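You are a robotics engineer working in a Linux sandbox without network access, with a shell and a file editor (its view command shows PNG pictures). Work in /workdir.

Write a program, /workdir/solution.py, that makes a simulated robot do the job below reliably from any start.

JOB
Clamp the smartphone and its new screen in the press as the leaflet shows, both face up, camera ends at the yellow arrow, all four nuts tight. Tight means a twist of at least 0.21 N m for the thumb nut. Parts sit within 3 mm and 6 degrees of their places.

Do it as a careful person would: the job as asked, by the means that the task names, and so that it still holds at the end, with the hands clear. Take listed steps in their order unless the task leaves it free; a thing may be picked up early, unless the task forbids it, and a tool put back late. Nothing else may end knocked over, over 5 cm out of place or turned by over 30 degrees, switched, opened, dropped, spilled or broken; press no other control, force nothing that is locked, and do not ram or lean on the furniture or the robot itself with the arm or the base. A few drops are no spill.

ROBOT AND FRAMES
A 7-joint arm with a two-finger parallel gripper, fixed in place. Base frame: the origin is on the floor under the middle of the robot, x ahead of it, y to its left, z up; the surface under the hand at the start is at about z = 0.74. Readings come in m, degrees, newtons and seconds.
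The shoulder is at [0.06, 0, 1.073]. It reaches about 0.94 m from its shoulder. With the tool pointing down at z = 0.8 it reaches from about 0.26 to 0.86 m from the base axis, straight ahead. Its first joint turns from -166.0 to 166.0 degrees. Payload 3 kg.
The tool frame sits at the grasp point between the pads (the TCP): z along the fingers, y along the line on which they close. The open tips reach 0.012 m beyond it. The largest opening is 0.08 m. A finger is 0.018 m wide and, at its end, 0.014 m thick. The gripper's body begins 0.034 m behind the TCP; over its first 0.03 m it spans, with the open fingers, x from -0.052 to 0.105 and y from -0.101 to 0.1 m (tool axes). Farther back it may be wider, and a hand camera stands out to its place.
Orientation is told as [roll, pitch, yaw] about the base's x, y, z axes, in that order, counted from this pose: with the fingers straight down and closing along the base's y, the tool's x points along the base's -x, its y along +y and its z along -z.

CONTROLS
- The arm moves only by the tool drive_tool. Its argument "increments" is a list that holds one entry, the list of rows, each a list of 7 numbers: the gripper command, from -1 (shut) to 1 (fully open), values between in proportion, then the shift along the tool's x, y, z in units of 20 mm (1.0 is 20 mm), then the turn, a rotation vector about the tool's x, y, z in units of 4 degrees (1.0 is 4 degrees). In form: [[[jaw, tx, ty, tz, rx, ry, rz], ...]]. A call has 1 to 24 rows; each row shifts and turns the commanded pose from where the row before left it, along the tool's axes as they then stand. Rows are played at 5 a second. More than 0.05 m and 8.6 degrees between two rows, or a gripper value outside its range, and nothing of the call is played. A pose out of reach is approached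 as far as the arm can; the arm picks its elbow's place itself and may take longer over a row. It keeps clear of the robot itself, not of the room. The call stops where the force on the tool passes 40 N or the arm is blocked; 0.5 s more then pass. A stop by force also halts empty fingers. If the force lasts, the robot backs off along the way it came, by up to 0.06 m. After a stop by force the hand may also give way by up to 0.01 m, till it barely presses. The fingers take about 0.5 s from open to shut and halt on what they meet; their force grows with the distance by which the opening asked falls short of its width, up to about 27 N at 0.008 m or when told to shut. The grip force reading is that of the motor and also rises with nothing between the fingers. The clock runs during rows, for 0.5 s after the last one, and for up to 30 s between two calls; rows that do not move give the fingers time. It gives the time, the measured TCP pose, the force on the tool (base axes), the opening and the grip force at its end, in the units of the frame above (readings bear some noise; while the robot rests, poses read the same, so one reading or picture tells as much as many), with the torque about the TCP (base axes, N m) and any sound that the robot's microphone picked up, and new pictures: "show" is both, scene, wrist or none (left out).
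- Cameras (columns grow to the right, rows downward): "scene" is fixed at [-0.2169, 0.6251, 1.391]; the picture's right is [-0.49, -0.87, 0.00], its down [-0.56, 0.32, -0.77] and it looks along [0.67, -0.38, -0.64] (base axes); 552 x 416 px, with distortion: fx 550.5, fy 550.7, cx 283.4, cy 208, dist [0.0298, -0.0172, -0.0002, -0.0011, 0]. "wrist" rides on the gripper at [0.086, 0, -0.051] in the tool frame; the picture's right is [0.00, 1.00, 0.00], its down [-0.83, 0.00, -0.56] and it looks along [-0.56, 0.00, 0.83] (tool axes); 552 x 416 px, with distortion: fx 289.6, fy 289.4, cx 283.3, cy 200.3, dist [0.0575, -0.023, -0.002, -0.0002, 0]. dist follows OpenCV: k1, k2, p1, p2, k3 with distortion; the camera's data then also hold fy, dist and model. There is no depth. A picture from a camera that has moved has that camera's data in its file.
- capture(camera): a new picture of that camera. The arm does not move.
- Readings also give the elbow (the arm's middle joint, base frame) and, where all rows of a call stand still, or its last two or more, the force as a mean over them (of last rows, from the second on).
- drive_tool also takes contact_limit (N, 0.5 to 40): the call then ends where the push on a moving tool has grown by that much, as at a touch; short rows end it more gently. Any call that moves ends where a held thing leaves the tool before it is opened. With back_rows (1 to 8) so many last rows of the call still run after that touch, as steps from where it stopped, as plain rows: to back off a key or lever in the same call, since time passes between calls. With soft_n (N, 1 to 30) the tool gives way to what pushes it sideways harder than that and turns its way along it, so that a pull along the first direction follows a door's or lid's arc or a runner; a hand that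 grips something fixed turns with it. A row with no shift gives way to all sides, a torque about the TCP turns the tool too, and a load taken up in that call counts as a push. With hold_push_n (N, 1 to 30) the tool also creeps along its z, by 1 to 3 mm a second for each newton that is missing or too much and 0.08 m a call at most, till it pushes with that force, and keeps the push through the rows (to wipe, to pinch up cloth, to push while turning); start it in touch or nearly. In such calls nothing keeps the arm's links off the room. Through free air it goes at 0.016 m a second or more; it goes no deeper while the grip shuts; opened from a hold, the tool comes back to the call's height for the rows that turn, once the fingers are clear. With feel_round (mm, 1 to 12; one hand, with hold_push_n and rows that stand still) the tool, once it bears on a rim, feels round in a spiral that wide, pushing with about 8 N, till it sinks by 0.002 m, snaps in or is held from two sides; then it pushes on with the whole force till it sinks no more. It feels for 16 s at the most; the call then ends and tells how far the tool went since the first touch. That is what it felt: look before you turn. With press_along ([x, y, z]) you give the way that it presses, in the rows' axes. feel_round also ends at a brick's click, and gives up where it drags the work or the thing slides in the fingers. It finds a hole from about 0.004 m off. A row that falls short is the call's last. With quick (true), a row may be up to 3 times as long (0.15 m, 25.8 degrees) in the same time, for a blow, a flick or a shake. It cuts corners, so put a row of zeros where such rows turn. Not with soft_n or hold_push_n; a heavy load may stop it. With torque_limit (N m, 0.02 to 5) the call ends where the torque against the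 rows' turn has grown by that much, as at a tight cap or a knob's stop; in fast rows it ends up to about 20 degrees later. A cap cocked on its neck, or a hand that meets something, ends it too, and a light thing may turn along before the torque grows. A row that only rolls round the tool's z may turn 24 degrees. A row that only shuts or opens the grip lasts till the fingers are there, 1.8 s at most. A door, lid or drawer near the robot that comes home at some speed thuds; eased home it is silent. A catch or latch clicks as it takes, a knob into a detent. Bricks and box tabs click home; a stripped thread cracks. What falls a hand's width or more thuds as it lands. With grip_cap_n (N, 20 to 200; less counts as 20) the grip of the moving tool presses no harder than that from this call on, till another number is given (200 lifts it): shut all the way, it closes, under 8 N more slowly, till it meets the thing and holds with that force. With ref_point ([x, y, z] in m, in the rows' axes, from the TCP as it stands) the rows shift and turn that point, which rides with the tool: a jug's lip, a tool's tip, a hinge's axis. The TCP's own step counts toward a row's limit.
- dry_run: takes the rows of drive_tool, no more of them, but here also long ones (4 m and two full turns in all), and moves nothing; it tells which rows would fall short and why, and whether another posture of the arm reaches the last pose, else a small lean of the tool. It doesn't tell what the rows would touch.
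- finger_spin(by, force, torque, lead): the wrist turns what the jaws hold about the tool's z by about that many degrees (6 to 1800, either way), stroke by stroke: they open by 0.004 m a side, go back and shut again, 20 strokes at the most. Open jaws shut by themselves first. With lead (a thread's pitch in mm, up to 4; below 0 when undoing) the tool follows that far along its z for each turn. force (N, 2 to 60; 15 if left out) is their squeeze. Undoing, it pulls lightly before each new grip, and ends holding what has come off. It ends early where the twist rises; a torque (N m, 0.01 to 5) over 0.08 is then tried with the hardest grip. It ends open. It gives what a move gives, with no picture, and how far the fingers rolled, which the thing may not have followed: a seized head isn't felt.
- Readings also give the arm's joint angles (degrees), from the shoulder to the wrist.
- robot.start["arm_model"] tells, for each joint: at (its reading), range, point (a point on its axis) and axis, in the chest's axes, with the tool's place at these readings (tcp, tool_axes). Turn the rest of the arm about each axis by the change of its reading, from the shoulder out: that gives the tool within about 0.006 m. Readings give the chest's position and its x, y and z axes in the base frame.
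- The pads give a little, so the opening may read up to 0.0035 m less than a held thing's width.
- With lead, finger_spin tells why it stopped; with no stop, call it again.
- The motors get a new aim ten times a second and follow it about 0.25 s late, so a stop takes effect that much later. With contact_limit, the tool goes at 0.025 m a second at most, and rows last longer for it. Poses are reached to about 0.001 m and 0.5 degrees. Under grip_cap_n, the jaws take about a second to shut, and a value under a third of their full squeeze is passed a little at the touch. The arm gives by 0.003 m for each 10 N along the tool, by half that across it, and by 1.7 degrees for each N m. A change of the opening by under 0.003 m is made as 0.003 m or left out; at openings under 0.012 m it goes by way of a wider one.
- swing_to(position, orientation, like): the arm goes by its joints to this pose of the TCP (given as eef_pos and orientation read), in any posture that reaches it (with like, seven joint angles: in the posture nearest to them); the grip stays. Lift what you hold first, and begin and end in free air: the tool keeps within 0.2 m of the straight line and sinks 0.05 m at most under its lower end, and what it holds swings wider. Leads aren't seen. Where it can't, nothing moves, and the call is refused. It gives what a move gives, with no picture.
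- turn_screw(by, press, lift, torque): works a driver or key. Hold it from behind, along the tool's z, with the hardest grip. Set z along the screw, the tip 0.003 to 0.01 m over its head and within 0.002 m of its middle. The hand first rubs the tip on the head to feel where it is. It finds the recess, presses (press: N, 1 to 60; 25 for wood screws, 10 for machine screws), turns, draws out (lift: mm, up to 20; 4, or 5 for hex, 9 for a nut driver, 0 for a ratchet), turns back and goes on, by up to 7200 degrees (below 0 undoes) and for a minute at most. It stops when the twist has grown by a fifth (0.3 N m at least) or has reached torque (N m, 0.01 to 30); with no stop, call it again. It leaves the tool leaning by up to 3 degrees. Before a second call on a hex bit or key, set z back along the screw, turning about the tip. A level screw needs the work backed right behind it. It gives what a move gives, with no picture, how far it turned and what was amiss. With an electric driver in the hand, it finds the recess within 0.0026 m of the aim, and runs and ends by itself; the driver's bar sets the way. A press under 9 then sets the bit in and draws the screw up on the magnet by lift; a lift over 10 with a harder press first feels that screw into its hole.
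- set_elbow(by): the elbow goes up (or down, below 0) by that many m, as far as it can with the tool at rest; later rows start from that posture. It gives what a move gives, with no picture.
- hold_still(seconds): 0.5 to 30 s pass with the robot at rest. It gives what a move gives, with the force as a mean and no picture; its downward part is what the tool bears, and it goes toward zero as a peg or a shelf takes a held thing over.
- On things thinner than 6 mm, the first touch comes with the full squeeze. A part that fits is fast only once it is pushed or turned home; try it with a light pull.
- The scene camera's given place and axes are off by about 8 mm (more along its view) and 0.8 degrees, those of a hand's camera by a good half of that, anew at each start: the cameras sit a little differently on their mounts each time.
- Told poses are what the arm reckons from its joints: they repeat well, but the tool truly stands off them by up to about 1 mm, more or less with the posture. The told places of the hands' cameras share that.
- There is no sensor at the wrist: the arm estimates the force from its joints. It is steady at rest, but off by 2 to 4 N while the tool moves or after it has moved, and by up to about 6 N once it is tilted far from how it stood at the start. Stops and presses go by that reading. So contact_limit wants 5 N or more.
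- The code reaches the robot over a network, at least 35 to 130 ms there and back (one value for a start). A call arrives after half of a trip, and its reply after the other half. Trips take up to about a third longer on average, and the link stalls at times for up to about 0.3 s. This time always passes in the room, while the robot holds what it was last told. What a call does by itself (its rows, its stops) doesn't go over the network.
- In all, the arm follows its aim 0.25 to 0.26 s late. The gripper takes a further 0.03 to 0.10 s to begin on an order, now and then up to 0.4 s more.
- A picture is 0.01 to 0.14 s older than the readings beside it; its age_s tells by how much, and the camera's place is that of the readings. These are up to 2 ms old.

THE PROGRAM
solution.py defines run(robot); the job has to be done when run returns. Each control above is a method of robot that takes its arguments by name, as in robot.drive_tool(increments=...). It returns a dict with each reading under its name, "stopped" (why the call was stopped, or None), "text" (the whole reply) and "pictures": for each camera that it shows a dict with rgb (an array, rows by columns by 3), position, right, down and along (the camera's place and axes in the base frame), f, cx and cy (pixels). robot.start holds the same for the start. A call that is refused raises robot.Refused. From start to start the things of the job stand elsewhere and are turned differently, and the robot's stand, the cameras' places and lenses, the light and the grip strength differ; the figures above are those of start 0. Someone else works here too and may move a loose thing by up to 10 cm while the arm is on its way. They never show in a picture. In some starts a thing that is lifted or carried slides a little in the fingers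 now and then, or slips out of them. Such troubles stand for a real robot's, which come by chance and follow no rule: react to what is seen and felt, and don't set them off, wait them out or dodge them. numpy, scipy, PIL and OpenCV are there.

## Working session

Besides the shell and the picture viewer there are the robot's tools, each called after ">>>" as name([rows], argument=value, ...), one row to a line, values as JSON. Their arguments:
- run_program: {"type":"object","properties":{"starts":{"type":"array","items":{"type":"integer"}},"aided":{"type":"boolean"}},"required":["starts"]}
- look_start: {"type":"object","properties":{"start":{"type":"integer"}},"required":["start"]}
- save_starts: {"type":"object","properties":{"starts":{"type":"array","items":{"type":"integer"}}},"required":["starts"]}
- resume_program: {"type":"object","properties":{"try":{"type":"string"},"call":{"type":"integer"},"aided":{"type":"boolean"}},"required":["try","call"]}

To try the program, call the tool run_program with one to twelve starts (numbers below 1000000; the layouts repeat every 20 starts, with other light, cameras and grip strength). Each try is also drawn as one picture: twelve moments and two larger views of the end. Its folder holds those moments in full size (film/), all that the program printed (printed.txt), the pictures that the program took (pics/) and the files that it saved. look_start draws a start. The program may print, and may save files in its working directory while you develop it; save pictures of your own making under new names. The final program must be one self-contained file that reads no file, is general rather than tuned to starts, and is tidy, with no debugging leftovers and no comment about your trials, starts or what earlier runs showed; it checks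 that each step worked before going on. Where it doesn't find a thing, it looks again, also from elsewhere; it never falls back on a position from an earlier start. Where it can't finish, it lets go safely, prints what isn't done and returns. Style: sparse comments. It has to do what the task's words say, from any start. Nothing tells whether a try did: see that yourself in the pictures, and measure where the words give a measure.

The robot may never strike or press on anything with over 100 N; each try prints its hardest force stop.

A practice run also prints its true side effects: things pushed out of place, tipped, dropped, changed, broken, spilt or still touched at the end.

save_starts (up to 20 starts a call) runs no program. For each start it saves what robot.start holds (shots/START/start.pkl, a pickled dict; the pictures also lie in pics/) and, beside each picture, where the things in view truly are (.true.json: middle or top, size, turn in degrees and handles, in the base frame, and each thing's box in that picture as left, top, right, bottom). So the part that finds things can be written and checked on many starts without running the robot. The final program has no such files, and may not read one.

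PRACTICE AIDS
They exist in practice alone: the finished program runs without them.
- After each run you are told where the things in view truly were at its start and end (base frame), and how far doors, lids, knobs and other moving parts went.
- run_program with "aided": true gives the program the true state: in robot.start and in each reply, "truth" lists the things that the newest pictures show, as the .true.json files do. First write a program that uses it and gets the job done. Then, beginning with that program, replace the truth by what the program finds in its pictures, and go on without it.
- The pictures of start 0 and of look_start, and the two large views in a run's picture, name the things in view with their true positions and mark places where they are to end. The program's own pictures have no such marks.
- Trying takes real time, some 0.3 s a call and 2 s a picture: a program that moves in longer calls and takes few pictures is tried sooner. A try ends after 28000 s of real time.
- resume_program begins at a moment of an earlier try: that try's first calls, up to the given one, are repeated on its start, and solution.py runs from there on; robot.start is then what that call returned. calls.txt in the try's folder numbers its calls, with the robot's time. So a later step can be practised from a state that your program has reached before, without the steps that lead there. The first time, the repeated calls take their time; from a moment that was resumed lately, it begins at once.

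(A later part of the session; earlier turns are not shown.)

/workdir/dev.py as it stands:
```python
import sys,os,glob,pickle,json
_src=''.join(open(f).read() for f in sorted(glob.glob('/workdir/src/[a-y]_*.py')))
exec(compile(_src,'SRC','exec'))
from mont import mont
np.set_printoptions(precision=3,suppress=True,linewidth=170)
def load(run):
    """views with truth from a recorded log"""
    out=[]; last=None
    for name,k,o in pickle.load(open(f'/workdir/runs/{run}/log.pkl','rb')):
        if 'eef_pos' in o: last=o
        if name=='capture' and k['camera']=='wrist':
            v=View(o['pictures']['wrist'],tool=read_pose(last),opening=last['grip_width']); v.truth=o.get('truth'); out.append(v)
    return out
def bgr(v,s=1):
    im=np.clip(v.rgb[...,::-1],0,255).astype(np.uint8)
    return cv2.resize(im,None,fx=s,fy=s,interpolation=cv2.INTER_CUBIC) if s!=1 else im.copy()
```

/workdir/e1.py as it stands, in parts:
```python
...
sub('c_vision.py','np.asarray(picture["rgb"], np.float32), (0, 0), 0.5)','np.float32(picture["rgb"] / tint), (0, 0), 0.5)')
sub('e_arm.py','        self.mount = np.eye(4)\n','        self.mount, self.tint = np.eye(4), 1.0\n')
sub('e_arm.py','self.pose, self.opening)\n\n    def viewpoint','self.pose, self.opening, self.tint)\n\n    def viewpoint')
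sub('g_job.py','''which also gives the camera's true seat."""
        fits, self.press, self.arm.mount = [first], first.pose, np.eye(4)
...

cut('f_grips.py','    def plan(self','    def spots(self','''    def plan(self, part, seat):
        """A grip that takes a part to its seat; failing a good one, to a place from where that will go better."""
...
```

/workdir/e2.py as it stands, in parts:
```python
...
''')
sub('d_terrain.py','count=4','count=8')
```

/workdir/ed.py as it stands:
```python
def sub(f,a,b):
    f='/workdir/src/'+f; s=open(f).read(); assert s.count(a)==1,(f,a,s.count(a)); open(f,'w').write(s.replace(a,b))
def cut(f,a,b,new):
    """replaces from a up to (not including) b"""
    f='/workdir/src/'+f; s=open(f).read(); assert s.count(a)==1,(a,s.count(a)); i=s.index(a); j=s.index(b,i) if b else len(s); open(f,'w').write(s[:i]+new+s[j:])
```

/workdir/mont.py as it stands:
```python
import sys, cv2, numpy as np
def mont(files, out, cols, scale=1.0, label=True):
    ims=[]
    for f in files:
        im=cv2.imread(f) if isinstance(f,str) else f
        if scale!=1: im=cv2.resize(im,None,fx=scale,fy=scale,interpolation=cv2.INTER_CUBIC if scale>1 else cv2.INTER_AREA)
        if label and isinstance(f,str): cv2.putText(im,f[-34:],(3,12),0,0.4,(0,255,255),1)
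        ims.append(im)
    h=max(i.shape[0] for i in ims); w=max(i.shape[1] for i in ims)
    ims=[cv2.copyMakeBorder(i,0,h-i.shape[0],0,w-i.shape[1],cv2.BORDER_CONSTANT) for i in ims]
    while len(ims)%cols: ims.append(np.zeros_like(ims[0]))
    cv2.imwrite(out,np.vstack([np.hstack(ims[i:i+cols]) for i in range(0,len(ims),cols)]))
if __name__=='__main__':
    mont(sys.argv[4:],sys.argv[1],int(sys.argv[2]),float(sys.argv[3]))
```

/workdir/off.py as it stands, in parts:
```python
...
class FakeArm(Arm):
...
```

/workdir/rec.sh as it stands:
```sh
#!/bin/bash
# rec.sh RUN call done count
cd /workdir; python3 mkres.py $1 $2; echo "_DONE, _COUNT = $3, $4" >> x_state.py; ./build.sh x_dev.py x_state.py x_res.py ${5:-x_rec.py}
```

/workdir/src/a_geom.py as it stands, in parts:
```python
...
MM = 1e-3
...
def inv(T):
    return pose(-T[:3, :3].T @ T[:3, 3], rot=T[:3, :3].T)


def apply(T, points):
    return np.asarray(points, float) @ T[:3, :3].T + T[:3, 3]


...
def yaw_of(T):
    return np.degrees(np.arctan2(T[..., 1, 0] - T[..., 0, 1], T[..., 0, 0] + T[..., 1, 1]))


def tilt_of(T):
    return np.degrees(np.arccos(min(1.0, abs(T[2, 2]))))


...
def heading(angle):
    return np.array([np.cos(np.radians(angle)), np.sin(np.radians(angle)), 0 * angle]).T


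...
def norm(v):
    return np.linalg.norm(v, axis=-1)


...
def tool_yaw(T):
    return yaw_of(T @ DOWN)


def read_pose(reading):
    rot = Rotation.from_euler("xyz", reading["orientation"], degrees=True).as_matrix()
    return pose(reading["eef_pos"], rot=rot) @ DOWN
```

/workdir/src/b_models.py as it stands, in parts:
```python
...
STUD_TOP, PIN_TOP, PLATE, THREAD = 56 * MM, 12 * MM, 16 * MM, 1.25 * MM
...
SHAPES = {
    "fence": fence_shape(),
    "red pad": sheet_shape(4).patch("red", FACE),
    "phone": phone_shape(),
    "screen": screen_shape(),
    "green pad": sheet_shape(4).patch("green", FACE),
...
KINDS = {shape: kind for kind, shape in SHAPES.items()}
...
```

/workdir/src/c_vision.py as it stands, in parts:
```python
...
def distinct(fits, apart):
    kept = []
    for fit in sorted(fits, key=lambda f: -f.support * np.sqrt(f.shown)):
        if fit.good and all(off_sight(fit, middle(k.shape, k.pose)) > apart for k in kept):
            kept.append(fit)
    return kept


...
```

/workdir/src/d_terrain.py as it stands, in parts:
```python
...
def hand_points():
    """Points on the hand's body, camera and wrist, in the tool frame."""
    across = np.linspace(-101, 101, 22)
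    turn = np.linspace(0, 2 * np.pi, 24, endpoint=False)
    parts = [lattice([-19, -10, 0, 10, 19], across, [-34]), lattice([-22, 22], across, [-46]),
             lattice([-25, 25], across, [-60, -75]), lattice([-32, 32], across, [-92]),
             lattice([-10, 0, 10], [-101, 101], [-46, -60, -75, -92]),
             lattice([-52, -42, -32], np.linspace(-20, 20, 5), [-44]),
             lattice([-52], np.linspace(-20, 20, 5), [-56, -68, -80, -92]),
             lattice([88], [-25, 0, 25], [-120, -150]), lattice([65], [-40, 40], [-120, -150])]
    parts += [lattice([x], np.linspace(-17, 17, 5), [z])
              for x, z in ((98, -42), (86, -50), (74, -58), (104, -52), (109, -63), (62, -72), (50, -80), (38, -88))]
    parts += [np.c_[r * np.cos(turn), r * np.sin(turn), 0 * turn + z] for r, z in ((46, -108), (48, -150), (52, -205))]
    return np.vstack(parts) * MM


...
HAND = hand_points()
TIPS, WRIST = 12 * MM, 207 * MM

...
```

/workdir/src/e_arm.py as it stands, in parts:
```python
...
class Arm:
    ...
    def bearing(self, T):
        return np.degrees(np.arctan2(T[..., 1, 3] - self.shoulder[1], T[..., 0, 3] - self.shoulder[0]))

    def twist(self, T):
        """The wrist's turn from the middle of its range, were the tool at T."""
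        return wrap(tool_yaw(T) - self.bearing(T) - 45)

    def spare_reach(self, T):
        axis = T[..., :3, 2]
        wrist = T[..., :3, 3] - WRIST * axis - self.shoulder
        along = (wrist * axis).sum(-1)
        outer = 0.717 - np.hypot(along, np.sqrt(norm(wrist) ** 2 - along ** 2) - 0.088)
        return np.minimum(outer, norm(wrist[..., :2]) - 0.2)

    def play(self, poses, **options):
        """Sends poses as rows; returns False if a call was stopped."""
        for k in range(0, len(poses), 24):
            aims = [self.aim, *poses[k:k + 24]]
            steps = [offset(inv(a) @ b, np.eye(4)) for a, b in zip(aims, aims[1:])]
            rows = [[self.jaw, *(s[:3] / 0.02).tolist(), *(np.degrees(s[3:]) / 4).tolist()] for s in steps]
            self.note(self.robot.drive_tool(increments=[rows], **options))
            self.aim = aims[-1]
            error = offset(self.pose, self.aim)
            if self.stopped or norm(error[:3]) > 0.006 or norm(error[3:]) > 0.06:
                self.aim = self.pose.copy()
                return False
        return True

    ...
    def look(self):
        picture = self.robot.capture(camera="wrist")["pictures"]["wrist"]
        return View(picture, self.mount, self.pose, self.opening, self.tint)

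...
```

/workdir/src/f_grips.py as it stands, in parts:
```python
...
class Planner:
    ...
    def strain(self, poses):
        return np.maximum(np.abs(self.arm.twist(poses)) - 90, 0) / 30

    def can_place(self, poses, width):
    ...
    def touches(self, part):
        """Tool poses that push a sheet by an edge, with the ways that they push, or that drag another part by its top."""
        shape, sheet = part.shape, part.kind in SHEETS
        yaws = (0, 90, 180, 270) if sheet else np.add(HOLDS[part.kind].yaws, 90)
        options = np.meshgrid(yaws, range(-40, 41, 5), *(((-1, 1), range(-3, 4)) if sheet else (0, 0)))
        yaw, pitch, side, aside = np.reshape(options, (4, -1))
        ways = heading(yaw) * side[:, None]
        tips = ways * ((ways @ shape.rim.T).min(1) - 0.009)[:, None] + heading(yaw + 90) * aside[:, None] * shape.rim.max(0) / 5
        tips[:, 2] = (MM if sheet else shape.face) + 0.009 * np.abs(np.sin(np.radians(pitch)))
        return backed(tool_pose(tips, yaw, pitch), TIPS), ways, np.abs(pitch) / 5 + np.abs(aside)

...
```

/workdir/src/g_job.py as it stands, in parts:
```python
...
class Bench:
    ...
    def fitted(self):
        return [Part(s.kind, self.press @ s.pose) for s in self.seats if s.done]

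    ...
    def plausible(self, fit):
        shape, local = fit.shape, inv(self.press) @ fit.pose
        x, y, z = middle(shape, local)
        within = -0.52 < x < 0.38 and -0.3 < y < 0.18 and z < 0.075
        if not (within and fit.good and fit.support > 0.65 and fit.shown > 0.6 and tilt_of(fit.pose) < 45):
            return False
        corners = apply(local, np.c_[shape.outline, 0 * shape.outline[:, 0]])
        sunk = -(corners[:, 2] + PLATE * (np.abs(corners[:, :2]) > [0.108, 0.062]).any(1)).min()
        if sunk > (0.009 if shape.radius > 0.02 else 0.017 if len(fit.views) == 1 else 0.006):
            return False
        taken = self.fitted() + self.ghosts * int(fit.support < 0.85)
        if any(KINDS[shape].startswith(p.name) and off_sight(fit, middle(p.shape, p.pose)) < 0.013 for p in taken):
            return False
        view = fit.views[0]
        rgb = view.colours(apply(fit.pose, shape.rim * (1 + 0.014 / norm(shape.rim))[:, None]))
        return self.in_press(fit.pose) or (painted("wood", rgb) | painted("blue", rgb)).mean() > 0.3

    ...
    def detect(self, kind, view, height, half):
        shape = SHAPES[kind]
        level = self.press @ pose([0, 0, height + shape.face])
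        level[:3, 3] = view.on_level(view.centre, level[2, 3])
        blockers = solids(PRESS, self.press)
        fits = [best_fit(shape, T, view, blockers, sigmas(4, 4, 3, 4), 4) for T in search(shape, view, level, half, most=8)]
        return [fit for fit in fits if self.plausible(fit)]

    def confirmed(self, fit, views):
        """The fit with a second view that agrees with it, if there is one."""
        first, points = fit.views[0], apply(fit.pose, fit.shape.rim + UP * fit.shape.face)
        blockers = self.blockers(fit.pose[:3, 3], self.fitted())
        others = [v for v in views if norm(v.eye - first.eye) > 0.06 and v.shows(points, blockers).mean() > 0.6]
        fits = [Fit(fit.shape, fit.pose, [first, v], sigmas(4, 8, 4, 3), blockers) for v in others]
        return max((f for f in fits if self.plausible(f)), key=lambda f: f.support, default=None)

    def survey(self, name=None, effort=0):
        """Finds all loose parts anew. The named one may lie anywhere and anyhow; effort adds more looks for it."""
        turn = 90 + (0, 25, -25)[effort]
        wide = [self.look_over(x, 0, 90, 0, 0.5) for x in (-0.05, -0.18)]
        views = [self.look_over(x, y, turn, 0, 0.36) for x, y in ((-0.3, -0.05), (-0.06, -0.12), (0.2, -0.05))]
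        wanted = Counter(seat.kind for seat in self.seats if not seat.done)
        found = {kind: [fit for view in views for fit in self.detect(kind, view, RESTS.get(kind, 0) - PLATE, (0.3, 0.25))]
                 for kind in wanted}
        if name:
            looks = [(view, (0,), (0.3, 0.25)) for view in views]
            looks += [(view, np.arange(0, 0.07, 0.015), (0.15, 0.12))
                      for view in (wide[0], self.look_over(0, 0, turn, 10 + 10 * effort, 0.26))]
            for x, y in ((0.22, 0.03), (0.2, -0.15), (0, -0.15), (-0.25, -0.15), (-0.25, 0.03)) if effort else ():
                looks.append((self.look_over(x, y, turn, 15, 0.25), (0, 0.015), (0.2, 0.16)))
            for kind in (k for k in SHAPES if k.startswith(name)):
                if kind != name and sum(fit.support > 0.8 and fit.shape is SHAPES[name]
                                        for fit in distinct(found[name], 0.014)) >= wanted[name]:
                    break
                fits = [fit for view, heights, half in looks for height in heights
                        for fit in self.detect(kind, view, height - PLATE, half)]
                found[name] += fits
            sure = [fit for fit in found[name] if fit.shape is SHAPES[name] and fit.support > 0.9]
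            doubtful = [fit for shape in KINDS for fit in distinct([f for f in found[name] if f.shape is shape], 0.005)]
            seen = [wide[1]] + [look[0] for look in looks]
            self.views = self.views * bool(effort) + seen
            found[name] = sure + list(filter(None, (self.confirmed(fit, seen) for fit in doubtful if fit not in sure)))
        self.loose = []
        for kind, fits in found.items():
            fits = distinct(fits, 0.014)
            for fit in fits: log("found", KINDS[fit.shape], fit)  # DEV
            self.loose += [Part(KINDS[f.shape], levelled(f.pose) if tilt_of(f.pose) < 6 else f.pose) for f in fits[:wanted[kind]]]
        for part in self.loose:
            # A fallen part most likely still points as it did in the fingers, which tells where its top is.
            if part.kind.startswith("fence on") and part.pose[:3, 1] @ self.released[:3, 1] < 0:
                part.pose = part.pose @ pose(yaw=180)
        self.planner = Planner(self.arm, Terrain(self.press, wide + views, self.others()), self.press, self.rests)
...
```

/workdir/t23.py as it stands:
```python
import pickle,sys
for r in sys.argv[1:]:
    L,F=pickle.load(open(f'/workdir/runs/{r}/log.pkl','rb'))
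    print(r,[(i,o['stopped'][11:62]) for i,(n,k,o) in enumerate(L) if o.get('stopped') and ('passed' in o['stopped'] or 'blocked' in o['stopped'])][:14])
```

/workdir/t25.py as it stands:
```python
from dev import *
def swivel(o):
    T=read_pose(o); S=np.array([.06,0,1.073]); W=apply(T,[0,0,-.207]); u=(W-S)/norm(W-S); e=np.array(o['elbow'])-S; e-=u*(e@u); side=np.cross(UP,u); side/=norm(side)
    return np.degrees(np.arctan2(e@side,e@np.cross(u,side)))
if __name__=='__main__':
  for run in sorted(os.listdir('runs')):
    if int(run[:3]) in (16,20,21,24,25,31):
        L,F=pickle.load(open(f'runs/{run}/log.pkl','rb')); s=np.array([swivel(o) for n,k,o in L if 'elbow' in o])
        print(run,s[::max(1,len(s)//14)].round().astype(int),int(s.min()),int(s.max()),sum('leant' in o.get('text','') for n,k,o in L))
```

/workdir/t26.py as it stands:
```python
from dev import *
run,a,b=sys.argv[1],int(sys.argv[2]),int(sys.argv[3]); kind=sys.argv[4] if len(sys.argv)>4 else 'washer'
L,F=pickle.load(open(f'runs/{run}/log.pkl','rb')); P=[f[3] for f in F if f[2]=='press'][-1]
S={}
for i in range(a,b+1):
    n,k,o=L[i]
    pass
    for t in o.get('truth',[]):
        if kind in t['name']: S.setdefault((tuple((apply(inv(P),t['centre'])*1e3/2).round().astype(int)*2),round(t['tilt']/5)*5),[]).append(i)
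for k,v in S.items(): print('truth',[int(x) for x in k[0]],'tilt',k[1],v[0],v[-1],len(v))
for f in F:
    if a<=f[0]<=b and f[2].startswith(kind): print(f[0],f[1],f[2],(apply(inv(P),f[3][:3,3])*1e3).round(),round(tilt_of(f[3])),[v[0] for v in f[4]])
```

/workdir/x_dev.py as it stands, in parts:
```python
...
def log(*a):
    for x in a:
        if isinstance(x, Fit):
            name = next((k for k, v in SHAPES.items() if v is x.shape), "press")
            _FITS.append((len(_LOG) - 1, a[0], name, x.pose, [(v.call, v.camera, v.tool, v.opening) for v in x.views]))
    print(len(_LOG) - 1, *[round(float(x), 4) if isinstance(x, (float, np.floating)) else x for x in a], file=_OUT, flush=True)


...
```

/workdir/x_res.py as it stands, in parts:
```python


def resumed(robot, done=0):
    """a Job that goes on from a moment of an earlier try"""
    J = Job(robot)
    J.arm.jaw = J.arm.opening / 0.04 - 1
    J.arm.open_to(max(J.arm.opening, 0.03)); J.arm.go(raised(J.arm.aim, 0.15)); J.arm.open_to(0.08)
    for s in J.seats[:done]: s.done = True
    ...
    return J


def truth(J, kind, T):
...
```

>>> resume_program(try="034_start104", call=1150, aided=true)

```text
start 104: the program ran to its end; ended at 2690 s after 262 calls; force stops 0; side effects: none; picture: runs/036_start104/film.png
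truly, at the start (base frame, m): end fence middle [0.326, 0.458, 0.75], turned -131.0 degrees; end fence middle [0.528, 0.426, 0.75], turned 47.0 degrees; red silicone pad middle [0.373, 0.764, 0.753], turned -43.0 degrees; open smartphone middle [0.313, 0.698, 0.754], turned -43.0 degrees; new screen middle [0.253, 0.633, 0.752], turned -43.0 degrees; green foam pad middle [0.758, 0.425, 0.753], turned -46.0 degrees; pressure block middle [0.694, 0.363, 0.755], turned -46.0 degrees; clamp bar middle [0.41, 0.361, 0.745], turned 52.0 degrees; clamp bar middle [0.431, 0.437, 0.745], turned 54.0 degrees; washer middle [0.151, 0.615, 0.752], turned -43.0 degrees; washer middle [0.182, 0.587, 0.752], turned -43.0 degrees; washer middle [0.212, 0.558, 0.752], turned -43.0 degrees; washer middle [0.243, 0.53, 0.752], turned -43.0 degrees; thumb nut middle [0.607, 0.325, 0.751], turned -46.0 degrees; thumb nut middle [0.62, 0.214, 0.751], turned 68.0 degrees; thumb nut middle [0.512, 0.367, 0.747], turned 125.0 degrees
truly, at the end (base frame, m): end fence middle [0.565, 0.52, 0.766], turned -45.0 degrees; end fence middle [0.471, 0.615, 0.766], turned 135.0 degrees; red silicone pad middle [0.518, 0.567, 0.758], turned -45.0 degrees; open smartphone middle [0.518, 0.567, 0.763], turned -45.0 degrees; new screen middle [0.517, 0.568, 0.768], turned -45.0 degrees; green foam pad middle [0.518, 0.567, 0.771], turned -45.0 degrees; pressure block middle [0.518, 0.568, 0.777], turned -45.0 degrees; clamp bar middle [0.491, 0.595, 0.786], turned -45.0 degrees; clamp bar middle [0.544, 0.54, 0.786], turned -45.0 degrees; washer middle [0.432, 0.549, 0.749], turned -2.0 degrees; washer middle [0.455, 0.558, 0.792], turned -55.0 degrees; washer middle [0.579, 0.576, 0.792],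 turned -66.0 degrees; thumb nut middle [0.526, 0.629, 0.806], turned -31.0 degrees; thumb nut middle [0.509, 0.505, 0.806], turned 61.0 degrees; thumb nut middle [0.58, 0.576, 0.806], turned 121.0 degrees; thumb nut middle [0.455, 0.559, 0.806], turned -18.0 degrees
troubles: [['52', "the nut isn't where it was"], ['118', 'the arm stopped on its way (stopped in row 5: th'], ['134', "the nut isn't where it was"]]
calls 263 real 548 robot 2690.0
```

```bash
cd /workdir && grep -v "press\|elbow" runs/036_start104/dev.txt | sed 's/ shown.*paint/ p/; s/> .*/>/' | cut -c1-120; python3 t26.py 036_start104 0 570 nut | grep truth | cut -c7-70 | tr '\n' ';'
```

```text
16 found nut on its rim <[616.4 334.5 744.9] yaw -179.2 tilt 2.8 sup 0.84 p 1.00>
16 found nut on its rim <[371.8 612.1 741.7] yaw 127.1 tilt 1.4 sup 0.81 p 1.00>
18 look <[615.3 333.9 744.7] yaw -179.4 tilt 0.8 sup 0.77 p 1.00>
21 look <[615.1 334.6 743.7] yaw -178.8 tilt 1.6 sup 0.75 p 1.00>
21 == nut on its rim [   9.6   40.    19.2   25.    -5.1    0.    19.9   10.1 -195.9   -6.9]
29 down None [ 0.26  0.33  0.15  1.14 -2.58  1.94]
30 shut 0.0266 22.2 [ 0.36  0.43  0.15  1.14 -2.58  1.94]
31 held <[614.7 335.2 743.5] yaw 179.6 tilt 1.5 sup 0.68 p 0.20>
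31 slid <[618.6 335.  743.2] yaw -177.3 tilt 13.1 sup 0.81 p 0.95>
33 held <[386.4 419.4 763. ] yaw -178.6 tilt 74.2 sup 0.80 p 1.00>
50 found nut <[365.8 419.2 738.6] yaw -45.0 tilt 0.8 sup 0.94 p 1.00>
50 found nut <[376.4 605.6 738.5] yaw -46.5 tilt 28.1 sup 0.91 p 1.00>
52 look None
52 TROUBLE the nut isn't where it was
64 found nut <[366.1 419.6 739.8] yaw -45.0 tilt 1.3 sup 0.95 p 1.00>
87 found nut <[366.2 419.2 739.7] yaw -45.1 tilt 1.5 sup 0.95 p 1.00>
109 found nut <[366.  419.3 739.4] yaw -45.0 tilt 0.8 sup 0.93 p 1.00>
109 found nut on its rim <[371.2 612.9 740.7] yaw 127.3 tilt 1.0 sup 0.87 p 1.00>
111 look <[366.7 419.9 738.8] yaw -45.0 tilt 0.7 sup 0.90 p 1.00>
113 look <[366.4 419.5 739.5] yaw -45.0 tilt 0.4 sup 0.85 p 1.00>
113 == nut [  0.   40.   11.5   0.    0.    0.   14.5 -38.   50.   37. ]
115 down None [ 0.41  0.42 -0.38 -1.68 -0.46  7.75]
116 shut 0.0274 22.1 [ 0.31  0.42 -0.38 -1.69 -0.45 -0.97]
117 held <[366.6 419.9 740. ] yaw -45.0 tilt 0.6 sup 0.73 p 1.00>
118 TROUBLE the arm stopped on its way (stopped in row 5: the held thing left the tool; the commanded pose is now the me
132 found nut <[367.  415.9 739.4] yaw -45.0 tilt 0.6 sup 0.96 p 1.00>
132 found nut <[376.3 605.2 738.6] yaw -46.5 tilt 28.2 sup 0.90 p 1.00>
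134 look None
134 TROUBLE the nut isn't where it was
146 found nut <[366.9 415.9 738.6] yaw -45.0 tilt 0.9 sup 0.95 p 1.00>
169 found nut <[365.2 416.8 738.5] yaw -45.0 tilt 1.3 sup 0.96 p 1.00>
191 found nut <[367.  416.1 738.9] yaw -45.0 tilt 0.2 sup 0.94 p 1.00>
191 found nut on its rim <[371.3 612.2 741.3] yaw 127.3 tilt 1.0 sup 0.86 p 1.00>
193 look <[367.4 416.4 739.1] yaw -45.0 tilt 0.6 sup 0.91 p 1.00>
195 look <[367.2 416.3 739.4] yaw -45.0 tilt 0.5 sup 0.90 p 1.00>
195 == nut [  0.   40.   11.5   0.    0.    0.   14.5 -38.   50.   37. ]
198 down None [-0.05 -0.58 -0.28  0.45 -1.69  0.72]
199 shut 0.027 21.8 [-0.15 -0.58  0.12  0.45 -1.69  0.72]
200 held <[368.  415.7 739.8] yaw -45.0 tilt 0.7 sup 0.75 p 1.00>
203 held <[526.5 629.6 825.8] yaw -44.9 tilt 0.4 sup 0.92 p 1.00>
207 set 0.0062 [ 0.62 -0.2   6.2  -4.73 -3.46  0.3 ] True
210 seated <[526.6 629.1 798.1] yaw -45.0 tilt 0.5 sup 0.86 p 1.00>
210 installed 0.0062
212 look <[370.7 613.3 739. ] yaw 126.8 tilt 0.9 sup 0.86 p 1.00>
215 look <[369.6 614.4 737.5] yaw 126.2 tilt 0.0 sup 0.74 p 1.00>
215 == nut on its rim [   9.    40.    19.2   25.    -5.1    0.    19.9   14.2 -206.    -6.9]
220 down None [ 0.19  0.21 -0.43 -3.75 -0.79  0.08]
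221 shut 0.027 22.0 [ 0.19  0.11 -0.33 -3.75 -0.79  0.08]
222 held <[370.8 613.2 739.6] yaw 125.0 tilt 0.2 sup 0.70 p 0.60>
222 slid <[370.5 613.5 740.1] yaw 123.5 tilt 6.3 sup 0.84 p 0.00>
224 held <[383.1 410.9 764.1] yaw 135.4 tilt 74.7 sup 0.82 p 0.40>
241 found nut <[370.1 421.3 738.9] yaw -45.0 tilt 0.8 sup 0.95 p 1.00>
243 look <[372.  421.2 739.4] yaw -45.0 tilt 0.1 sup 0.92 p 1.00>
245 look <[372.3 421.7 738.4] yaw -45.0 tilt 0.8 sup 0.89 p 1.00>
245 == nut [  0.   40.   11.5   0.    0.    0.   14.5  38.  -50.   37. ]
248 down None [-0.04  0.09 -0.78 -1.24  6.17  2.47]
249 shut 0.0268 22.2 [-0.24  0.19 -0.58 -6.17 -1.24  2.49]
250 held <[371.8 421.2 739.9] yaw -45.0 tilt 0.3 sup 0.79 p 1.00>
252 held <[508.6 504.7 825.5] yaw -44.9 tilt 0.2 sup 0.92 p 1.00>
259 set 0.0062 [ 0.49  0.37  6.23 -4.47 -2.22 -7.  ] True
262 seated <[509.7 504.9 798.4] yaw -45.0 tilt 0.7 sup 0.94 p 1.00>
262 installed 0.0062Traceback (most recent call last):
  File "/workdir/t26.py", line 6, in <module>
    n,k,o=L[i]
          ~^^^
IndexError: list index out of range
```

```bash
cd /workdir && python3 - <<'E'
from ed import *
cut('g_job.py','''            for kind in (k for k in SHAPES if k.startswith(name)):''','''        self.loose = []
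''','''            self.views = self.views * bool(effort) + [wide[1]] + [look[0] for look in looks]
            found[name] = self.scour(name, wanted[name], found[name], looks)
''')
sub('g_job.py','''    def survey(self''','''    def scour(self, name, wanted, fits, looks):
        """Adds the named parts that lie at odd heights or have fallen over. Any but a plain sighting needs a second one."""
        for kind in (k for k in SHAPES if k.startswith(name)):
            fits = fits + [fit for view, heights, half in looks for height in heights
                           for fit in self.detect(kind, view, height - PLATE, half)]
            plain = [f for f in fits if f.shape is SHAPES[name] and f.support > 0.88 and tilt_of(f.pose) < 10]
            if len(distinct(plain, 0.014)) >= wanted:
                break
        odd = [fit for shape in KINDS for fit in distinct([f for f in fits if f.shape is shape], 0.005) if fit not in plain]
        return plain + list(filter(None, (self.confirmed(fit, self.views) for fit in odd)))

    def survey(self''')
sub('g_job.py','''        taken = self.fitted() + self.ghosts * int(fit.support < 0.85)
''','''        taken = self.fitted() + [p for p in self.ghosts if p.shape is shape and fit.support < 0.85]
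''')
E
python3 - <<'E'
import cv2,glob,numpy as np
ps=sorted(glob.glob('/workdir/runs/036_start104/pics/*wrist.png'),key=lambda f:int(f.split('/')[-1].split('_')[0]))
cv2.imwrite('/workdir/v/a.png',np.hstack([cv2.imread(ps[i])[130:416,130:430] for i in (-4,-3,-1)]))
E
sed -n '/def survey/,/def spot/p' src/g_job.py
```

```text
    def survey(self, name=None, effort=0):
        """Finds all loose parts anew. The named one may lie anywhere and anyhow; effort adds more looks for it."""
        turn = 90 + (0, 25, -25)[effort]
        wide = [self.look_over(x, 0, 90, 0, 0.5) for x in (-0.05, -0.18)]
        views = [self.look_over(x, y, turn, 0, 0.36) for x, y in ((-0.3, -0.05), (-0.06, -0.12), (0.2, -0.05))]
        wanted = Counter(seat.kind for seat in self.seats if not seat.done)
        found = {kind: [fit for view in views for fit in self.detect(kind, view, RESTS.get(kind, 0) - PLATE, (0.3, 0.25))]
                 for kind in wanted}
        if name:
            looks = [(view, (0,), (0.3, 0.25)) for view in views]
            looks += [(view, np.arange(0, 0.07, 0.015), (0.15, 0.12))
                      for view in (wide[0], self.look_over(0, 0, turn, 10 + 10 * effort, 0.26))]
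            for x, y in ((0.22, 0.03), (0.2, -0.15), (0, -0.15), (-0.25, -0.15), (-0.25, 0.03)) if effort else ():
                looks.append((self.look_over(x, y, turn, 15, 0.25), (0, 0.015), (0.2, 0.16)))
            self.views = self.views * bool(effort) + [wide[1]] + [look[0] for look in looks]
            found[name] = self.scour(name, wanted[name], found[name], looks)
        self.loose = []
        for kind, fits in found.items():
            fits = distinct(fits, 0.014)
            for fit in fits: log("found", KINDS[fit.shape], fit)  # DEV
            self.loose += [Part(KINDS[f.shape], levelled(f.pose) if tilt_of(f.pose) < 6 else f.pose) for f in fits[:wanted[kind]]]
        for part in self.loose:
            # A fallen part most likely still points as it did in the fingers, which tells where its top is.
            if part.kind.startswith("fence on") and part.pose[:3, 1] @ self.released[:3, 1] < 0:
                part.pose = part.pose @ pose(yaw=180)
        self.planner = Planner(self.arm, Terrain(self.press, wide + views, self.others()), self.press, self.rests)
        return sum(part.name == name for part in self.loose) == wanted[name]

    def spot(self, part, view):
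```

View /workdir/v/a.png

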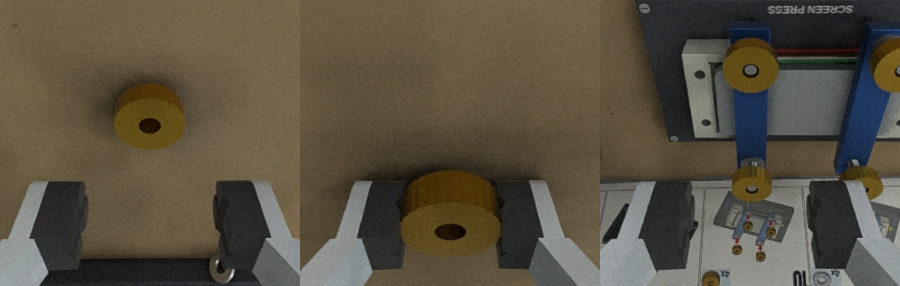

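```bash
cd /workdir && sed -i 's/f.support > 0.88 and tilt_of/f.support > 0.82 and tilt_of/' src/g_job.py && sed -i 's/for i in range(a,b+1):/for i in range(a,min(b+1,len(L))):/' t26.py && ./rec.sh 034_start90 717 14 3
```

```text
(no output)
```

>>> resume_program(try="034_start90", call=717, aided=true)

```text
start 90: the program ran to its end; ended at 1745 s after 167 calls; force stops 0; side effects: none; picture: runs/037_start90/film.png
truly, at the start (base frame, m): end fence middle [0.31, 0.337, 0.75], turned 126.0 degrees; end fence middle [0.514, 0.21, 0.75], turned -46.0 degrees; red silicone pad middle [0.422, 0.628, 0.753], turned -49.0 degrees; open smartphone middle [0.355, 0.57, 0.754], turned -49.0 degrees; new screen middle [0.287, 0.512, 0.752], turned -49.0 degrees; green foam pad middle [0.737, 0.27, 0.753], turned -46.0 degrees; pressure block middle [0.673, 0.208, 0.755], turned -46.0 degrees; clamp bar middle [0.379, 0.266, 0.745], turned 70.0 degrees; clamp bar middle [0.426, 0.353, 0.745], turned 48.0 degrees; washer middle [0.184, 0.507, 0.752], turned -49.0 degrees; washer middle [0.211, 0.475, 0.752], turned -49.0 degrees; washer middle [0.238, 0.443, 0.752], turned -49.0 degrees; washer middle [0.265, 0.411, 0.752], turned -49.0 degrees; thumb nut middle [0.594, 0.289, 0.747], turned -34.0 degrees; thumb nut middle [0.622, 0.114, 0.751], turned -46.0 degrees; thumb nut middle [0.471, 0.143, 0.747], turned 86.0 degrees
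truly, at the end (base frame, m): end fence middle [0.471, 0.474, 0.766], turned 135.0 degrees; end fence middle [0.565, 0.379, 0.766], turned -45.0 degrees; red silicone pad middle [0.518, 0.427, 0.758], turned -45.0 degrees; open smartphone middle [0.518, 0.426, 0.763], turned -45.0 degrees; new screen middle [0.518, 0.428, 0.768], turned -45.0 degrees; green foam pad middle [0.518, 0.427, 0.771], turned -45.0 degrees; pressure block middle [0.517, 0.427, 0.777], turned -45.0 degrees; clamp bar middle [0.491, 0.454, 0.786], turned -45.0 degrees; clamp bar middle [0.545, 0.4, 0.786], turned -45.0 degrees; washer middle [0.456, 0.418, 0.792], turned -126.0 degrees; washer middle [0.63, 0.511, 0.741], turned -79.0 degrees; washer middle [0.579, 0.434, 0.792], turned -80.0 degrees; washer middle [0.525, 0.488, 0.792], turned -138.0 degrees; thumb nut middle [0.58, 0.434, 0.806], turned -30.0 degrees; thumb nut middle [0.509, 0.364, 0.806], turned -124.0 degrees; thumb nut middle [0.526, 0.488, 0.806], turned 118.0 degrees
troubles: [['97', 'the arm stopped on its way (stopped in row 19: th']]
calls 168 real 501 robot 1744.7
```

```bash
cd /workdir && cat > sh.sh <<'E'
#!/bin/bash
grep -v "press\|elbow\| down \| shut \| set \|installed" runs/$1/dev.txt | sed 's/ shown.*paint/ p/; s/> .*/>/; s/  */ /g' | cut -c1-110
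E
chmod +x sh.sh; ./sh.sh 037_start90 | grep -v "held\|look <"; python3 t23.py 037_start90
```

```text
16 found nut <[595.8 288.4 739.2] yaw -45.1 tilt 0.5 sup 0.99 p 1.00>
16 found nut <[472.4 142.7 740.8] yaw -45.1 tilt 0.7 sup 0.94 p 1.00>
16 found nut on its head <[690.6 423.2 739.2] yaw -45.1 tilt 1.1 sup 0.69 p 1.00>
20 == nut [ 0.1 40. 11.5 0. 0. 0. 14.5 38. 50. 37. ]
37 seated <[580.8 433.7 798.6] yaw -45.1 tilt 0.4 sup 0.82 p 1.00>
41 == nut [ 0. 40. 11.5 0. 0. 0. 14.5 -38. 50. 37. ]
57 seated <[526.8 487.8 798.9] yaw -45.1 tilt 0.4 sup 0.85 p 1.00>
61 == nut on its head [ 0.2 38. 8.3 0. 0. 0. 13. 35. -190. -16. ]
67 slid <[690.9 424. 739.3] yaw -45.1 tilt 0.5 sup 0.50 p 1.00>
69 slid <[407.8 265.6 756.5] yaw -45.1 tilt 2.4 sup 0.48 p 1.00>
84 found nut on its head <[407.6 265.4 739.4] yaw -45.1 tilt 1.4 sup 0.77 p 1.00>
88 == nut on its head [ 15.9 38. 4.9 25. -2.5 -4.4 15.3 28. -190. 5.5]
97 TROUBLE the arm stopped on its way (stopped in row 19: the arm was blocked; the commanded pose is now the m
116 found nut on its head <[408.7 264.1 735.1] yaw -45.1 tilt 2.8 sup 0.80 p 1.00>
120 == nut on its head [ 15.9 38. 4.9 25. -2.5 -4.4 15.3 55. -158. 5.5]
129 slid <[414.5 264.1 741.4] yaw -44.9 tilt 10.4 sup 0.50 p 0.14>
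146 found nut <[460. 254.7 738.4] yaw -45.1 tilt 0.1 sup 0.92 p 1.00>
150 == nut [ 0. 40. 11.5 0. 0. 0. 14.5 38. -50. 37. ]
167 seated <[509.6 363.6 798.7] yaw -45.1 tilt 1.1 sup 0.91 p 1.00>
037_start90 [(97, 'row 19: the arm was blocked; the commanded pose is ')]
```

```bash
cd /workdir && python3 - <<'E'
from dev import *
L,F=pickle.load(open('runs/037_start90/log.pkl','rb'))
print(L[97][2]['text'][:700])
for i in (95,97,98,99,128,130,131,132,133):
    o=L[i][2]
    if 'eef_pos' in o: T=read_pose(o); print(i,o['time'],o['eef_pos'],round(tilt_of(T)),T[:3,2].round(2),o['joint angles'],o['elbow'],o['wrist_force'])
print(L[0][2].get('arm_model',{}).get('range'))
E
cat runs/037_start90/printed.txt | tail -3
```

```text
time: 1604.7
eef_pos: [0.4099, 0.262, 0.791]
orientation: [-0.3, 40.1, -31.0]
wrist_force: [0.2, 1.1, -0.9]
torque: [-0.01, 0.25, -0.02]
grip_width: 0.0269
grasp_force: 23.3
joint angles: [-49.2, 70.9, 67.0, 130.6, -42.3, 56.7, 82.5]
elbow: [0.3191, -0.1839, 1.1459]
joints allow a turn about the tool's z of: [90.0, -300.0]
the forearm leant on something, up to 19 N
chest position: [-0.0005, 0.0004, 1.0732]
chest axes: [[1.0, 0.0, 0.0005], [0.0, 1.0, -0.0005], [-0.0005, 0.0005, 1.0]]
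stops so far: 1
stopped in row 19: the arm was blocked; the commanded pose is now the measured one
95 1600.0 [0.4014, 0.2644, 0.7547] 25 [ 0.41  0.12 -0.91] [-35.4, 51.0, 59.2, 145.9, -124.6, 44.7, 110.6] [0.3229, -0.1, 1.2391] [-0.8, -0.5, -1.2]
97 1604.7 [0.4099, 0.262, 0.791] 40 [-0.55  0.33 -0.76] [-49.2, 70.9, 67.0, 130.6, -42.3, 56.7, 82.5] [0.3191, -0.1839, 1.1459] [0.2, 1.1, -0.9]
98 1609.1 [0.402, 0.2638, 0.77] 25 [ 0.41  0.11 -0.91] [-35.0, 46.1, 60.0, 146.6, -121.5, 41.3, 111.2] [0.3112, -0.0882, 1.263] [0.4, 0.2, -0.1]
99 1611.1 [0.402, 0.2635, 0.7546] 25 [ 0.41  0.11 -0.91] [-36.2, 52.0, 59.7, 146.0, -124.5, 45.6, 109.8] [0.3239, -0.1049, 1.235] [0.2, -1.3, 0.2]
128 1685.6 [0.4021, 0.2641, 0.7555] 25 [ 0.41  0.11 -0.91] [70.2, 34.4, -25.6, 155.7, 0.8, -28.1, 35.6] [0.175, 0.2139, 1.2919] [0.2, -1.7, -2.7]
130 1691.9 [0.4565, 0.2648, 0.7833] 60 [-0.62  0.61 -0.5 ] [11.7, 37.8, 5.4, 118.1, 50.1, 71.3, 23.6] [0.312, 0.0601, 1.2719] [-0.3, 3.4, 0.4]
132 1693.8 [0.4559, 0.2651, 0.7671] 60 [-0.61  0.61 -0.51] [12.0, 39.7, 5.4, 117.6, 50.5, 69.6, 22.9] [0.3179, 0.063, 1.2641] [0.7, 1.0, 0.4]
133 1695.4 [0.4563, 0.2648, 0.7675] 60 [-0.61  0.61 -0.51] [11.9, 39.7, 5.4, 117.5, 50.4, 69.7, 22.9] [0.3178, 0.062, 1.264] [0.6, 0.7, 0.6]
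[[-164.0, 164.0], [-99.0, 99.0], [-164.0, 164.0], [6.0, 174.0], [-164.0, 164.0], [-33.0, 179.0], [-209.0, 119.0]]
troubles: [['97', 'the arm stopped on its way (stopped in row 19: th']]
calls 168 real 501 robot 1744.7
```

```bash
cd /workdir && python3 - <<'E'
from ed import *
sub('e_arm.py','''    def play(self''','''    def wrist_bend(self, T):
        """The angle from the forearm down to the tool. Near and below zero the elbow has to swing out."""
        outwards = heading(self.bearing(T))
        lean = np.arctan2((T[..., :3, 2] * outwards).sum(-1), -T[..., 2, 2])
        wrist = T[..., :3, 3] - WRIST * T[..., :3, 2] - self.shoulder
        x, z = (wrist * outwards).sum(-1) - WRIST_OFFSET * np.cos(lean), wrist[..., 2] - WRIST_OFFSET * np.sin(lean)
        corner = np.arccos(np.clip((x * x + z * z + FOREARM ** 2 - UPPER_ARM ** 2) / (2 * FOREARM * np.hypot(x, z)), -1, 1))
        return np.degrees(np.arctan2(x, -z) - corner - lean) - 12

    def play(self''')
sub('e_arm.py','outer = 0.717 - np.hypot(along, np.sqrt(norm(wrist) ** 2 - along ** 2) - 0.088)','outer = UPPER_ARM + FOREARM - np.hypot(along, np.sqrt(norm(wrist) ** 2 - along ** 2) - WRIST_OFFSET)')
sub('d_terrain.py','TIPS, WRIST = 12 * MM, 207 * MM','TIPS, WRIST, WRIST_OFFSET, FOREARM, UPPER_ARM = 0.012, 0.207, 0.088, 0.391, 0.326')
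sub('f_grips.py','''        return np.maximum(np.abs(self.arm.twist(poses)) - 90, 0) / 30
''','''        return np.maximum(np.abs(self.arm.twist(poses)) - 90, 0) / 30 + np.maximum(5 - self.arm.wrist_bend(poses), 0) / 3
''')
E
python3 - <<'E'
from off import *
from t25 import swivel
A=FakeArm()
for run in ('034_start83','034_start90','037_start90','031_start72','025_start60'):
    L,F=pickle.load(open(f'runs/{run}/log.pkl','rb'))
    D=np.array([(A.wrist_bend(read_pose(o)),o['joint angles'][5],swivel(o),o['joint angles'][4]) for n,k,o in L if 'elbow' in o]); m=(np.abs(D[:,2])<15)&(np.abs(D[:,3])<25)
    print(run,np.percentile(D[m,0]-D[m,1],[1,50,99]).round(1),D[:,0].min().round(),'swivel',D[:,2].min().round(),D[:,2].max().round(),[i for i,(n,k,o) in enumerate(L) if 'leant' in o.get('text','')][:5])
E
```

```text
034_start83 [-4.1 -0.2  0.9] -7.0 swivel -19.0 17.0 []
034_start90 [-3.2 -0.   0.9] 4.0 swivel -22.0 16.0 [952, 1266]
037_start90 [-2.5 -0.   0.7] -31.0 swivel -68.0 15.0 [97, 98]
031_start72 [-2.6 -0.7  0.8] -21.0 swivel -62.0 18.0 []
025_start60 [-2.2 -0.3  0.4] -1.0 swivel -28.0 23.0 []
```

```bash
cd /workdir && python3 - <<'E'
from off import *
from t25 import swivel
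for run in sorted(os.listdir('runs')):
    if int(run[:3])<15 or not os.path.exists(f'runs/{run}/log.pkl'): continue
    L,F=pickle.load(open(f'runs/{run}/log.pkl','rb')); Ps=[f[3] for f in F if f[2]=='press']
    if not Ps: continue
    P=Ps[-1]; n0=0
    for i,(n,k,o) in enumerate(L):
        t=o.get('text','')
        if ('leant' in t or 'struck' in t or 'bumped' in t) and n0<3:
            n0+=1; T=read_pose(o); prev=[q for n,k,q in L[:i] if 'eef_pos' in q][-1]
            print(run,i,[l for l in t.split('\n') if 'leant' in l or 'struck' in l],(apply(inv(P),prev['eef_pos'])*1e3).round(),round(tool_yaw(read_pose(prev))-yaw_of(P)),(apply(inv(P),T[:3,3])*1e3).round(),round(tool_yaw(T)-yaw_of(P)),round(tilt_of(T)),round(swivel(o)),(apply(inv(P),o['elbow'])*1e3).round(),bool(o['stopped']))
E
```

```text
016_start43 426 ['the forearm leant on something, up to 31 N'] [225. -93.  44.] 150 [225. -93.  32.] 150 1 -27 [ 262. -403.  559.] True
016_start43 429 ['the forearm leant on something, up to 52 N'] [225. -92.  23.] 150 [226. -92.   7.] 150 1 -28 [ 271. -387.  543.] True
016_start43 430 ['the forearm leant on something, up to 45 N'] [226. -92.   7.] 150 [226. -91.   6.] 150 1 -26 [ 263. -381.  546.] True
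031_start84 1008 ['the forearm leant on something, up to 35 N'] [ 223. -251.  104.] 75 [ 223. -252.   55.] 75 0 -28 [ 259. -597.  556.] True
031_start84 1025 ['the forearm leant on something, up to 15 N'] [ 223. -251.   39.] 60 [ 222. -252.   32.] 60 0 -30 [ 268. -585.  542.] True
031_start84 1026 ['the forearm leant on something, up to 44 N'] [ 222. -252.   32.] 60 [ 225. -252.   27.] 60 0 -27 [ 259. -577.  544.] True
034_start90 952 ['the wrist leant on something, up to 29 N'] [-40. -81. 252.] 65 [234. -22. 253.] 40 34 8 [  99. -356.  457.] True
034_start90 1266 ['the wrist leant on something, up to 10 N'] [-40. -81. 254.] 65 [235. -23. 254.] 40 34 -4 [ 117. -367.  462.] True
037_start90 97 ['the forearm leant on something, up to 19 N'] [  32. -196.   -1.] 60 [  39. -192.   35.] 14 40 -68 [ 291. -570.  391.] True
037_start90 98 ['the forearm leant on something, up to 21 N'] [  39. -192.   35.] 14 [  33. -196.   14.] 60 25 -47 [ 217. -508.  508.] False
```

```bash
cd /workdir && python3 - <<'E'
from off import *
from t25 import swivel
for run in sorted(os.listdir('runs')):
    if int(run[:3]) not in (16,21,25,31,34) : continue
    L,F=pickle.load(open(f'runs/{run}/log.pkl','rb')); Ps=[f[3] for f in F if f[2]=='press']
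    P=Ps[-1]; O=[o for n,k,o in L if 'elbow' in o]; E=np.array([apply(inv(P),o['elbow']) for o in O])*1e3; i=E[:,0].argmax()
    print(run,E[i].round(),round(swivel(O[i])),np.round(O[i]['elbow'],3),(apply(inv(P),O[i]['eef_pos'])*1e3).round(),'miny',min(o['elbow'][1] for o in O))
E
```

```text
016_start41 [ 196. -399.  485.] -21 [0.336 0.042 1.242] [238. -29.   7.] miny 0.0109
016_start43 [ 271. -387.  543.] -28 [ 0.293 -0.039  1.299] [226. -92.   7.] miny -0.0552
016_start51 [ 197. -480.  538.] -13 [ 0.284 -0.088  1.294] [ 324. -228.    9.] miny -0.0879
016_start57 [  78. -375.  465.] -9 [0.342 0.071 1.222] [213.  -8.   8.] miny 0.054
021_start53 [ 109. -359.  481.] -13 [0.341 0.025 1.237] [255. -10.   8.] miny 0.0101
021_start54 [ 222. -419.  481.] -30 [0.342 0.008 1.238] [223. -42.   8.] miny -0.0399
021_start56 [ 169. -521.  531.] -12 [ 0.305 -0.027  1.287] [ 259. -228.    1.] miny -0.0379
021_start58 [  -1. -495.  537.] 3 [0.273 0.112 1.293] [ 115. -213.    2.] miny -0.0701
021_start59 [ 163. -440.  408.] -19 [0.356 0.106 1.163] [255. -10.  27.] miny -0.0383
021_start69 [  16. -386.  445.] 2 [ 0.331 -0.128  1.202] [211.   6. 145.] miny -0.128
025_start59 [ 140. -458.  470.] -32 [0.328 0.109 1.225] [ 38. -50.  56.] miny 0.0091
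025_start60 [  76. -345.  499.] -27 [0.326 0.059 1.253] [37. 50. 50.] miny -0.0211
025_start64 [ 175. -457.  476.] -20 [0.317 0.121 1.233] [125. -86.   0.] miny -0.01
025_start67 [ 148. -311.  466.] -10 [0.332 0.102 1.222] [235.  66.   4.] miny 0.0322
031_start70 [ 258. -468.  379.] -65 [ 0.368 -0.088  1.135] [151. -43.  -2.] miny -0.121
031_start72 [ 231. -676.  427.] -59 [ 0.238 -0.251  1.182] [ 213. -234.    2.] miny -0.2521
031_start77 [ 223. -528.  419.] -60 [ 0.337 -0.139  1.176] [ 101. -129.   -1.] miny -0.162
031_start84 [ 270. -607.  553.] -36 [ 0.281 -0.053  1.308] [ 177. -218.  114.] miny -0.0611
034_start104 [ 193. -446.  442.] -14 [0.339 0.115 1.198] [269. -19.  47.] miny -0.009
034_start83 [ 172. -312.  547.] -6 [0.278 0.083 1.302] [235. -24.   6.] miny 0.016
034_start90 [ 138. -395.  484.] -12 [0.336 0.048 1.24 ] [265. -44.   7.] miny -0.04
034_start97 [  86. -407.  505.] 1 [0.324 0.043 1.261] [ 297. -135.    1.] miny -0.0181
```

View /workdir/runs/037_start90/film.png

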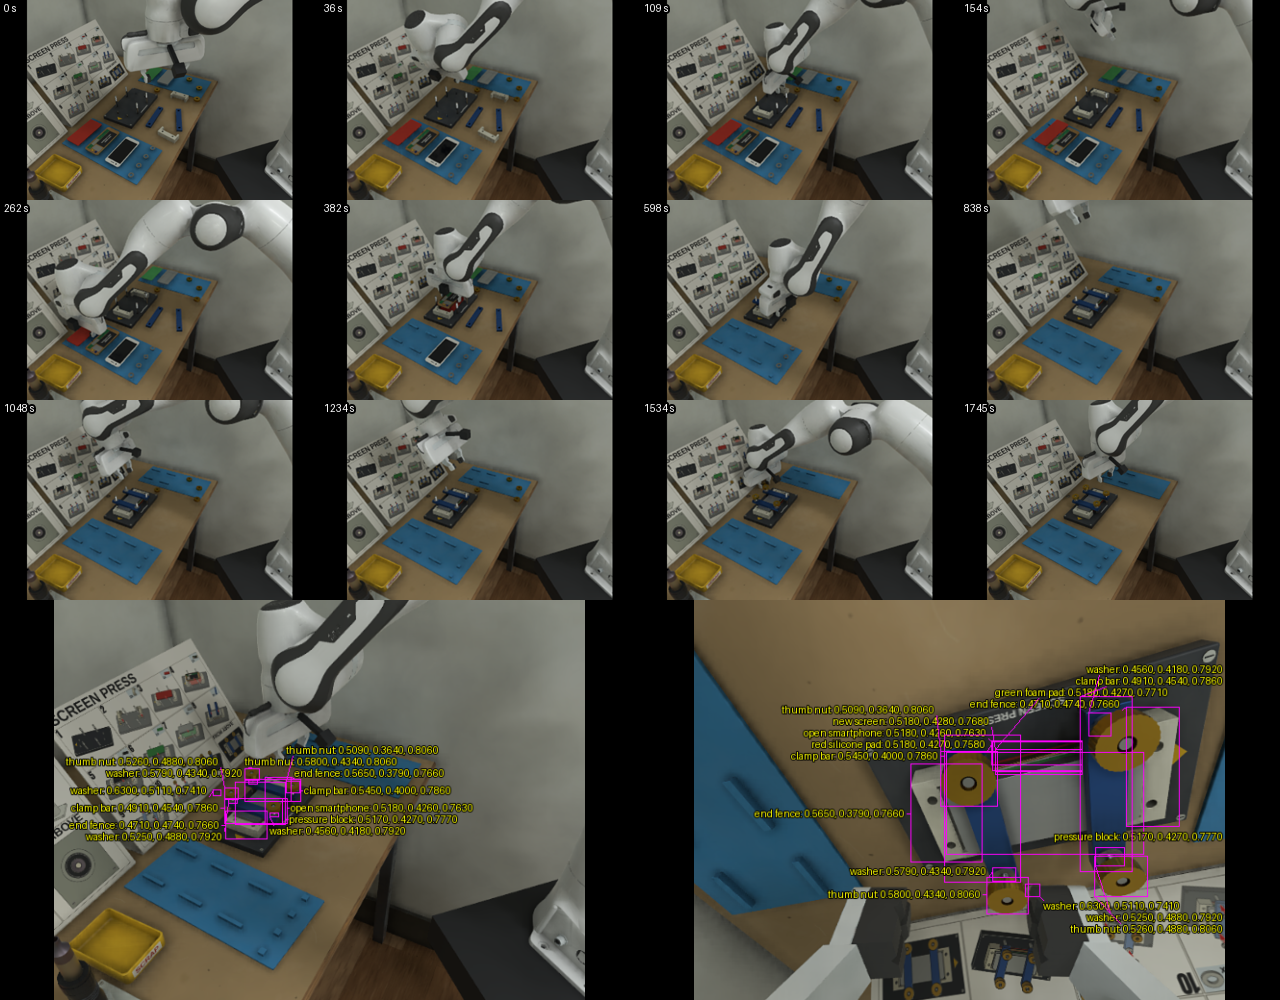

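```bash
cd /workdir && python3 - <<'E'
from ed import *
sub('d_terrain.py','''    parts += [np.c_[r * np.cos(turn), r * np.sin(turn), 0 * turn + z] for r, z in ((46, -108), (48, -150), (52, -205))]
''','''    parts += [np.c_[r * np.cos(turn), r * np.sin(turn), 0 * turn + z]
              for r, z in ((46, -108), (48, -150), (52, -205), (50, -285))]
''')
sub('f_grips.py','''        options = np.meshgrid(yaws, range(-40, 41, 5), *(((-1, 1), range(-3, 4)) if sheet else (0, 0)))
        yaw, pitch, side, aside = np.reshape(options, (4, -1))
        ways = heading(yaw) * side[:, None]
        tips = ways * ((ways @ shape.rim.T).min(1) - 0.009)[:, None] + heading(yaw + 90) * aside[:, None] * shape.rim.max(0) / 5
''','''        sides, asides = ((-1, 1), range(-3, 4)) if sheet else (0, (-4, 0, 4) if part.kind == "washer" else 0)
        yaw, pitch, side, aside = np.reshape(np.meshgrid(yaws, range(-40, 41, 5), sides, asides), (4, -1))
        ways = heading(yaw) * side[:, None]
        tips = ways * ((ways @ shape.rim.T).min(1) - 0.009)[:, None]
        tips += heading(yaw + 90 * sheet) * aside[:, None] * shape.rim.max(0) / 5
''')
E
./rec.sh 034_start90 428 11 2
```

```text
(no output)
```

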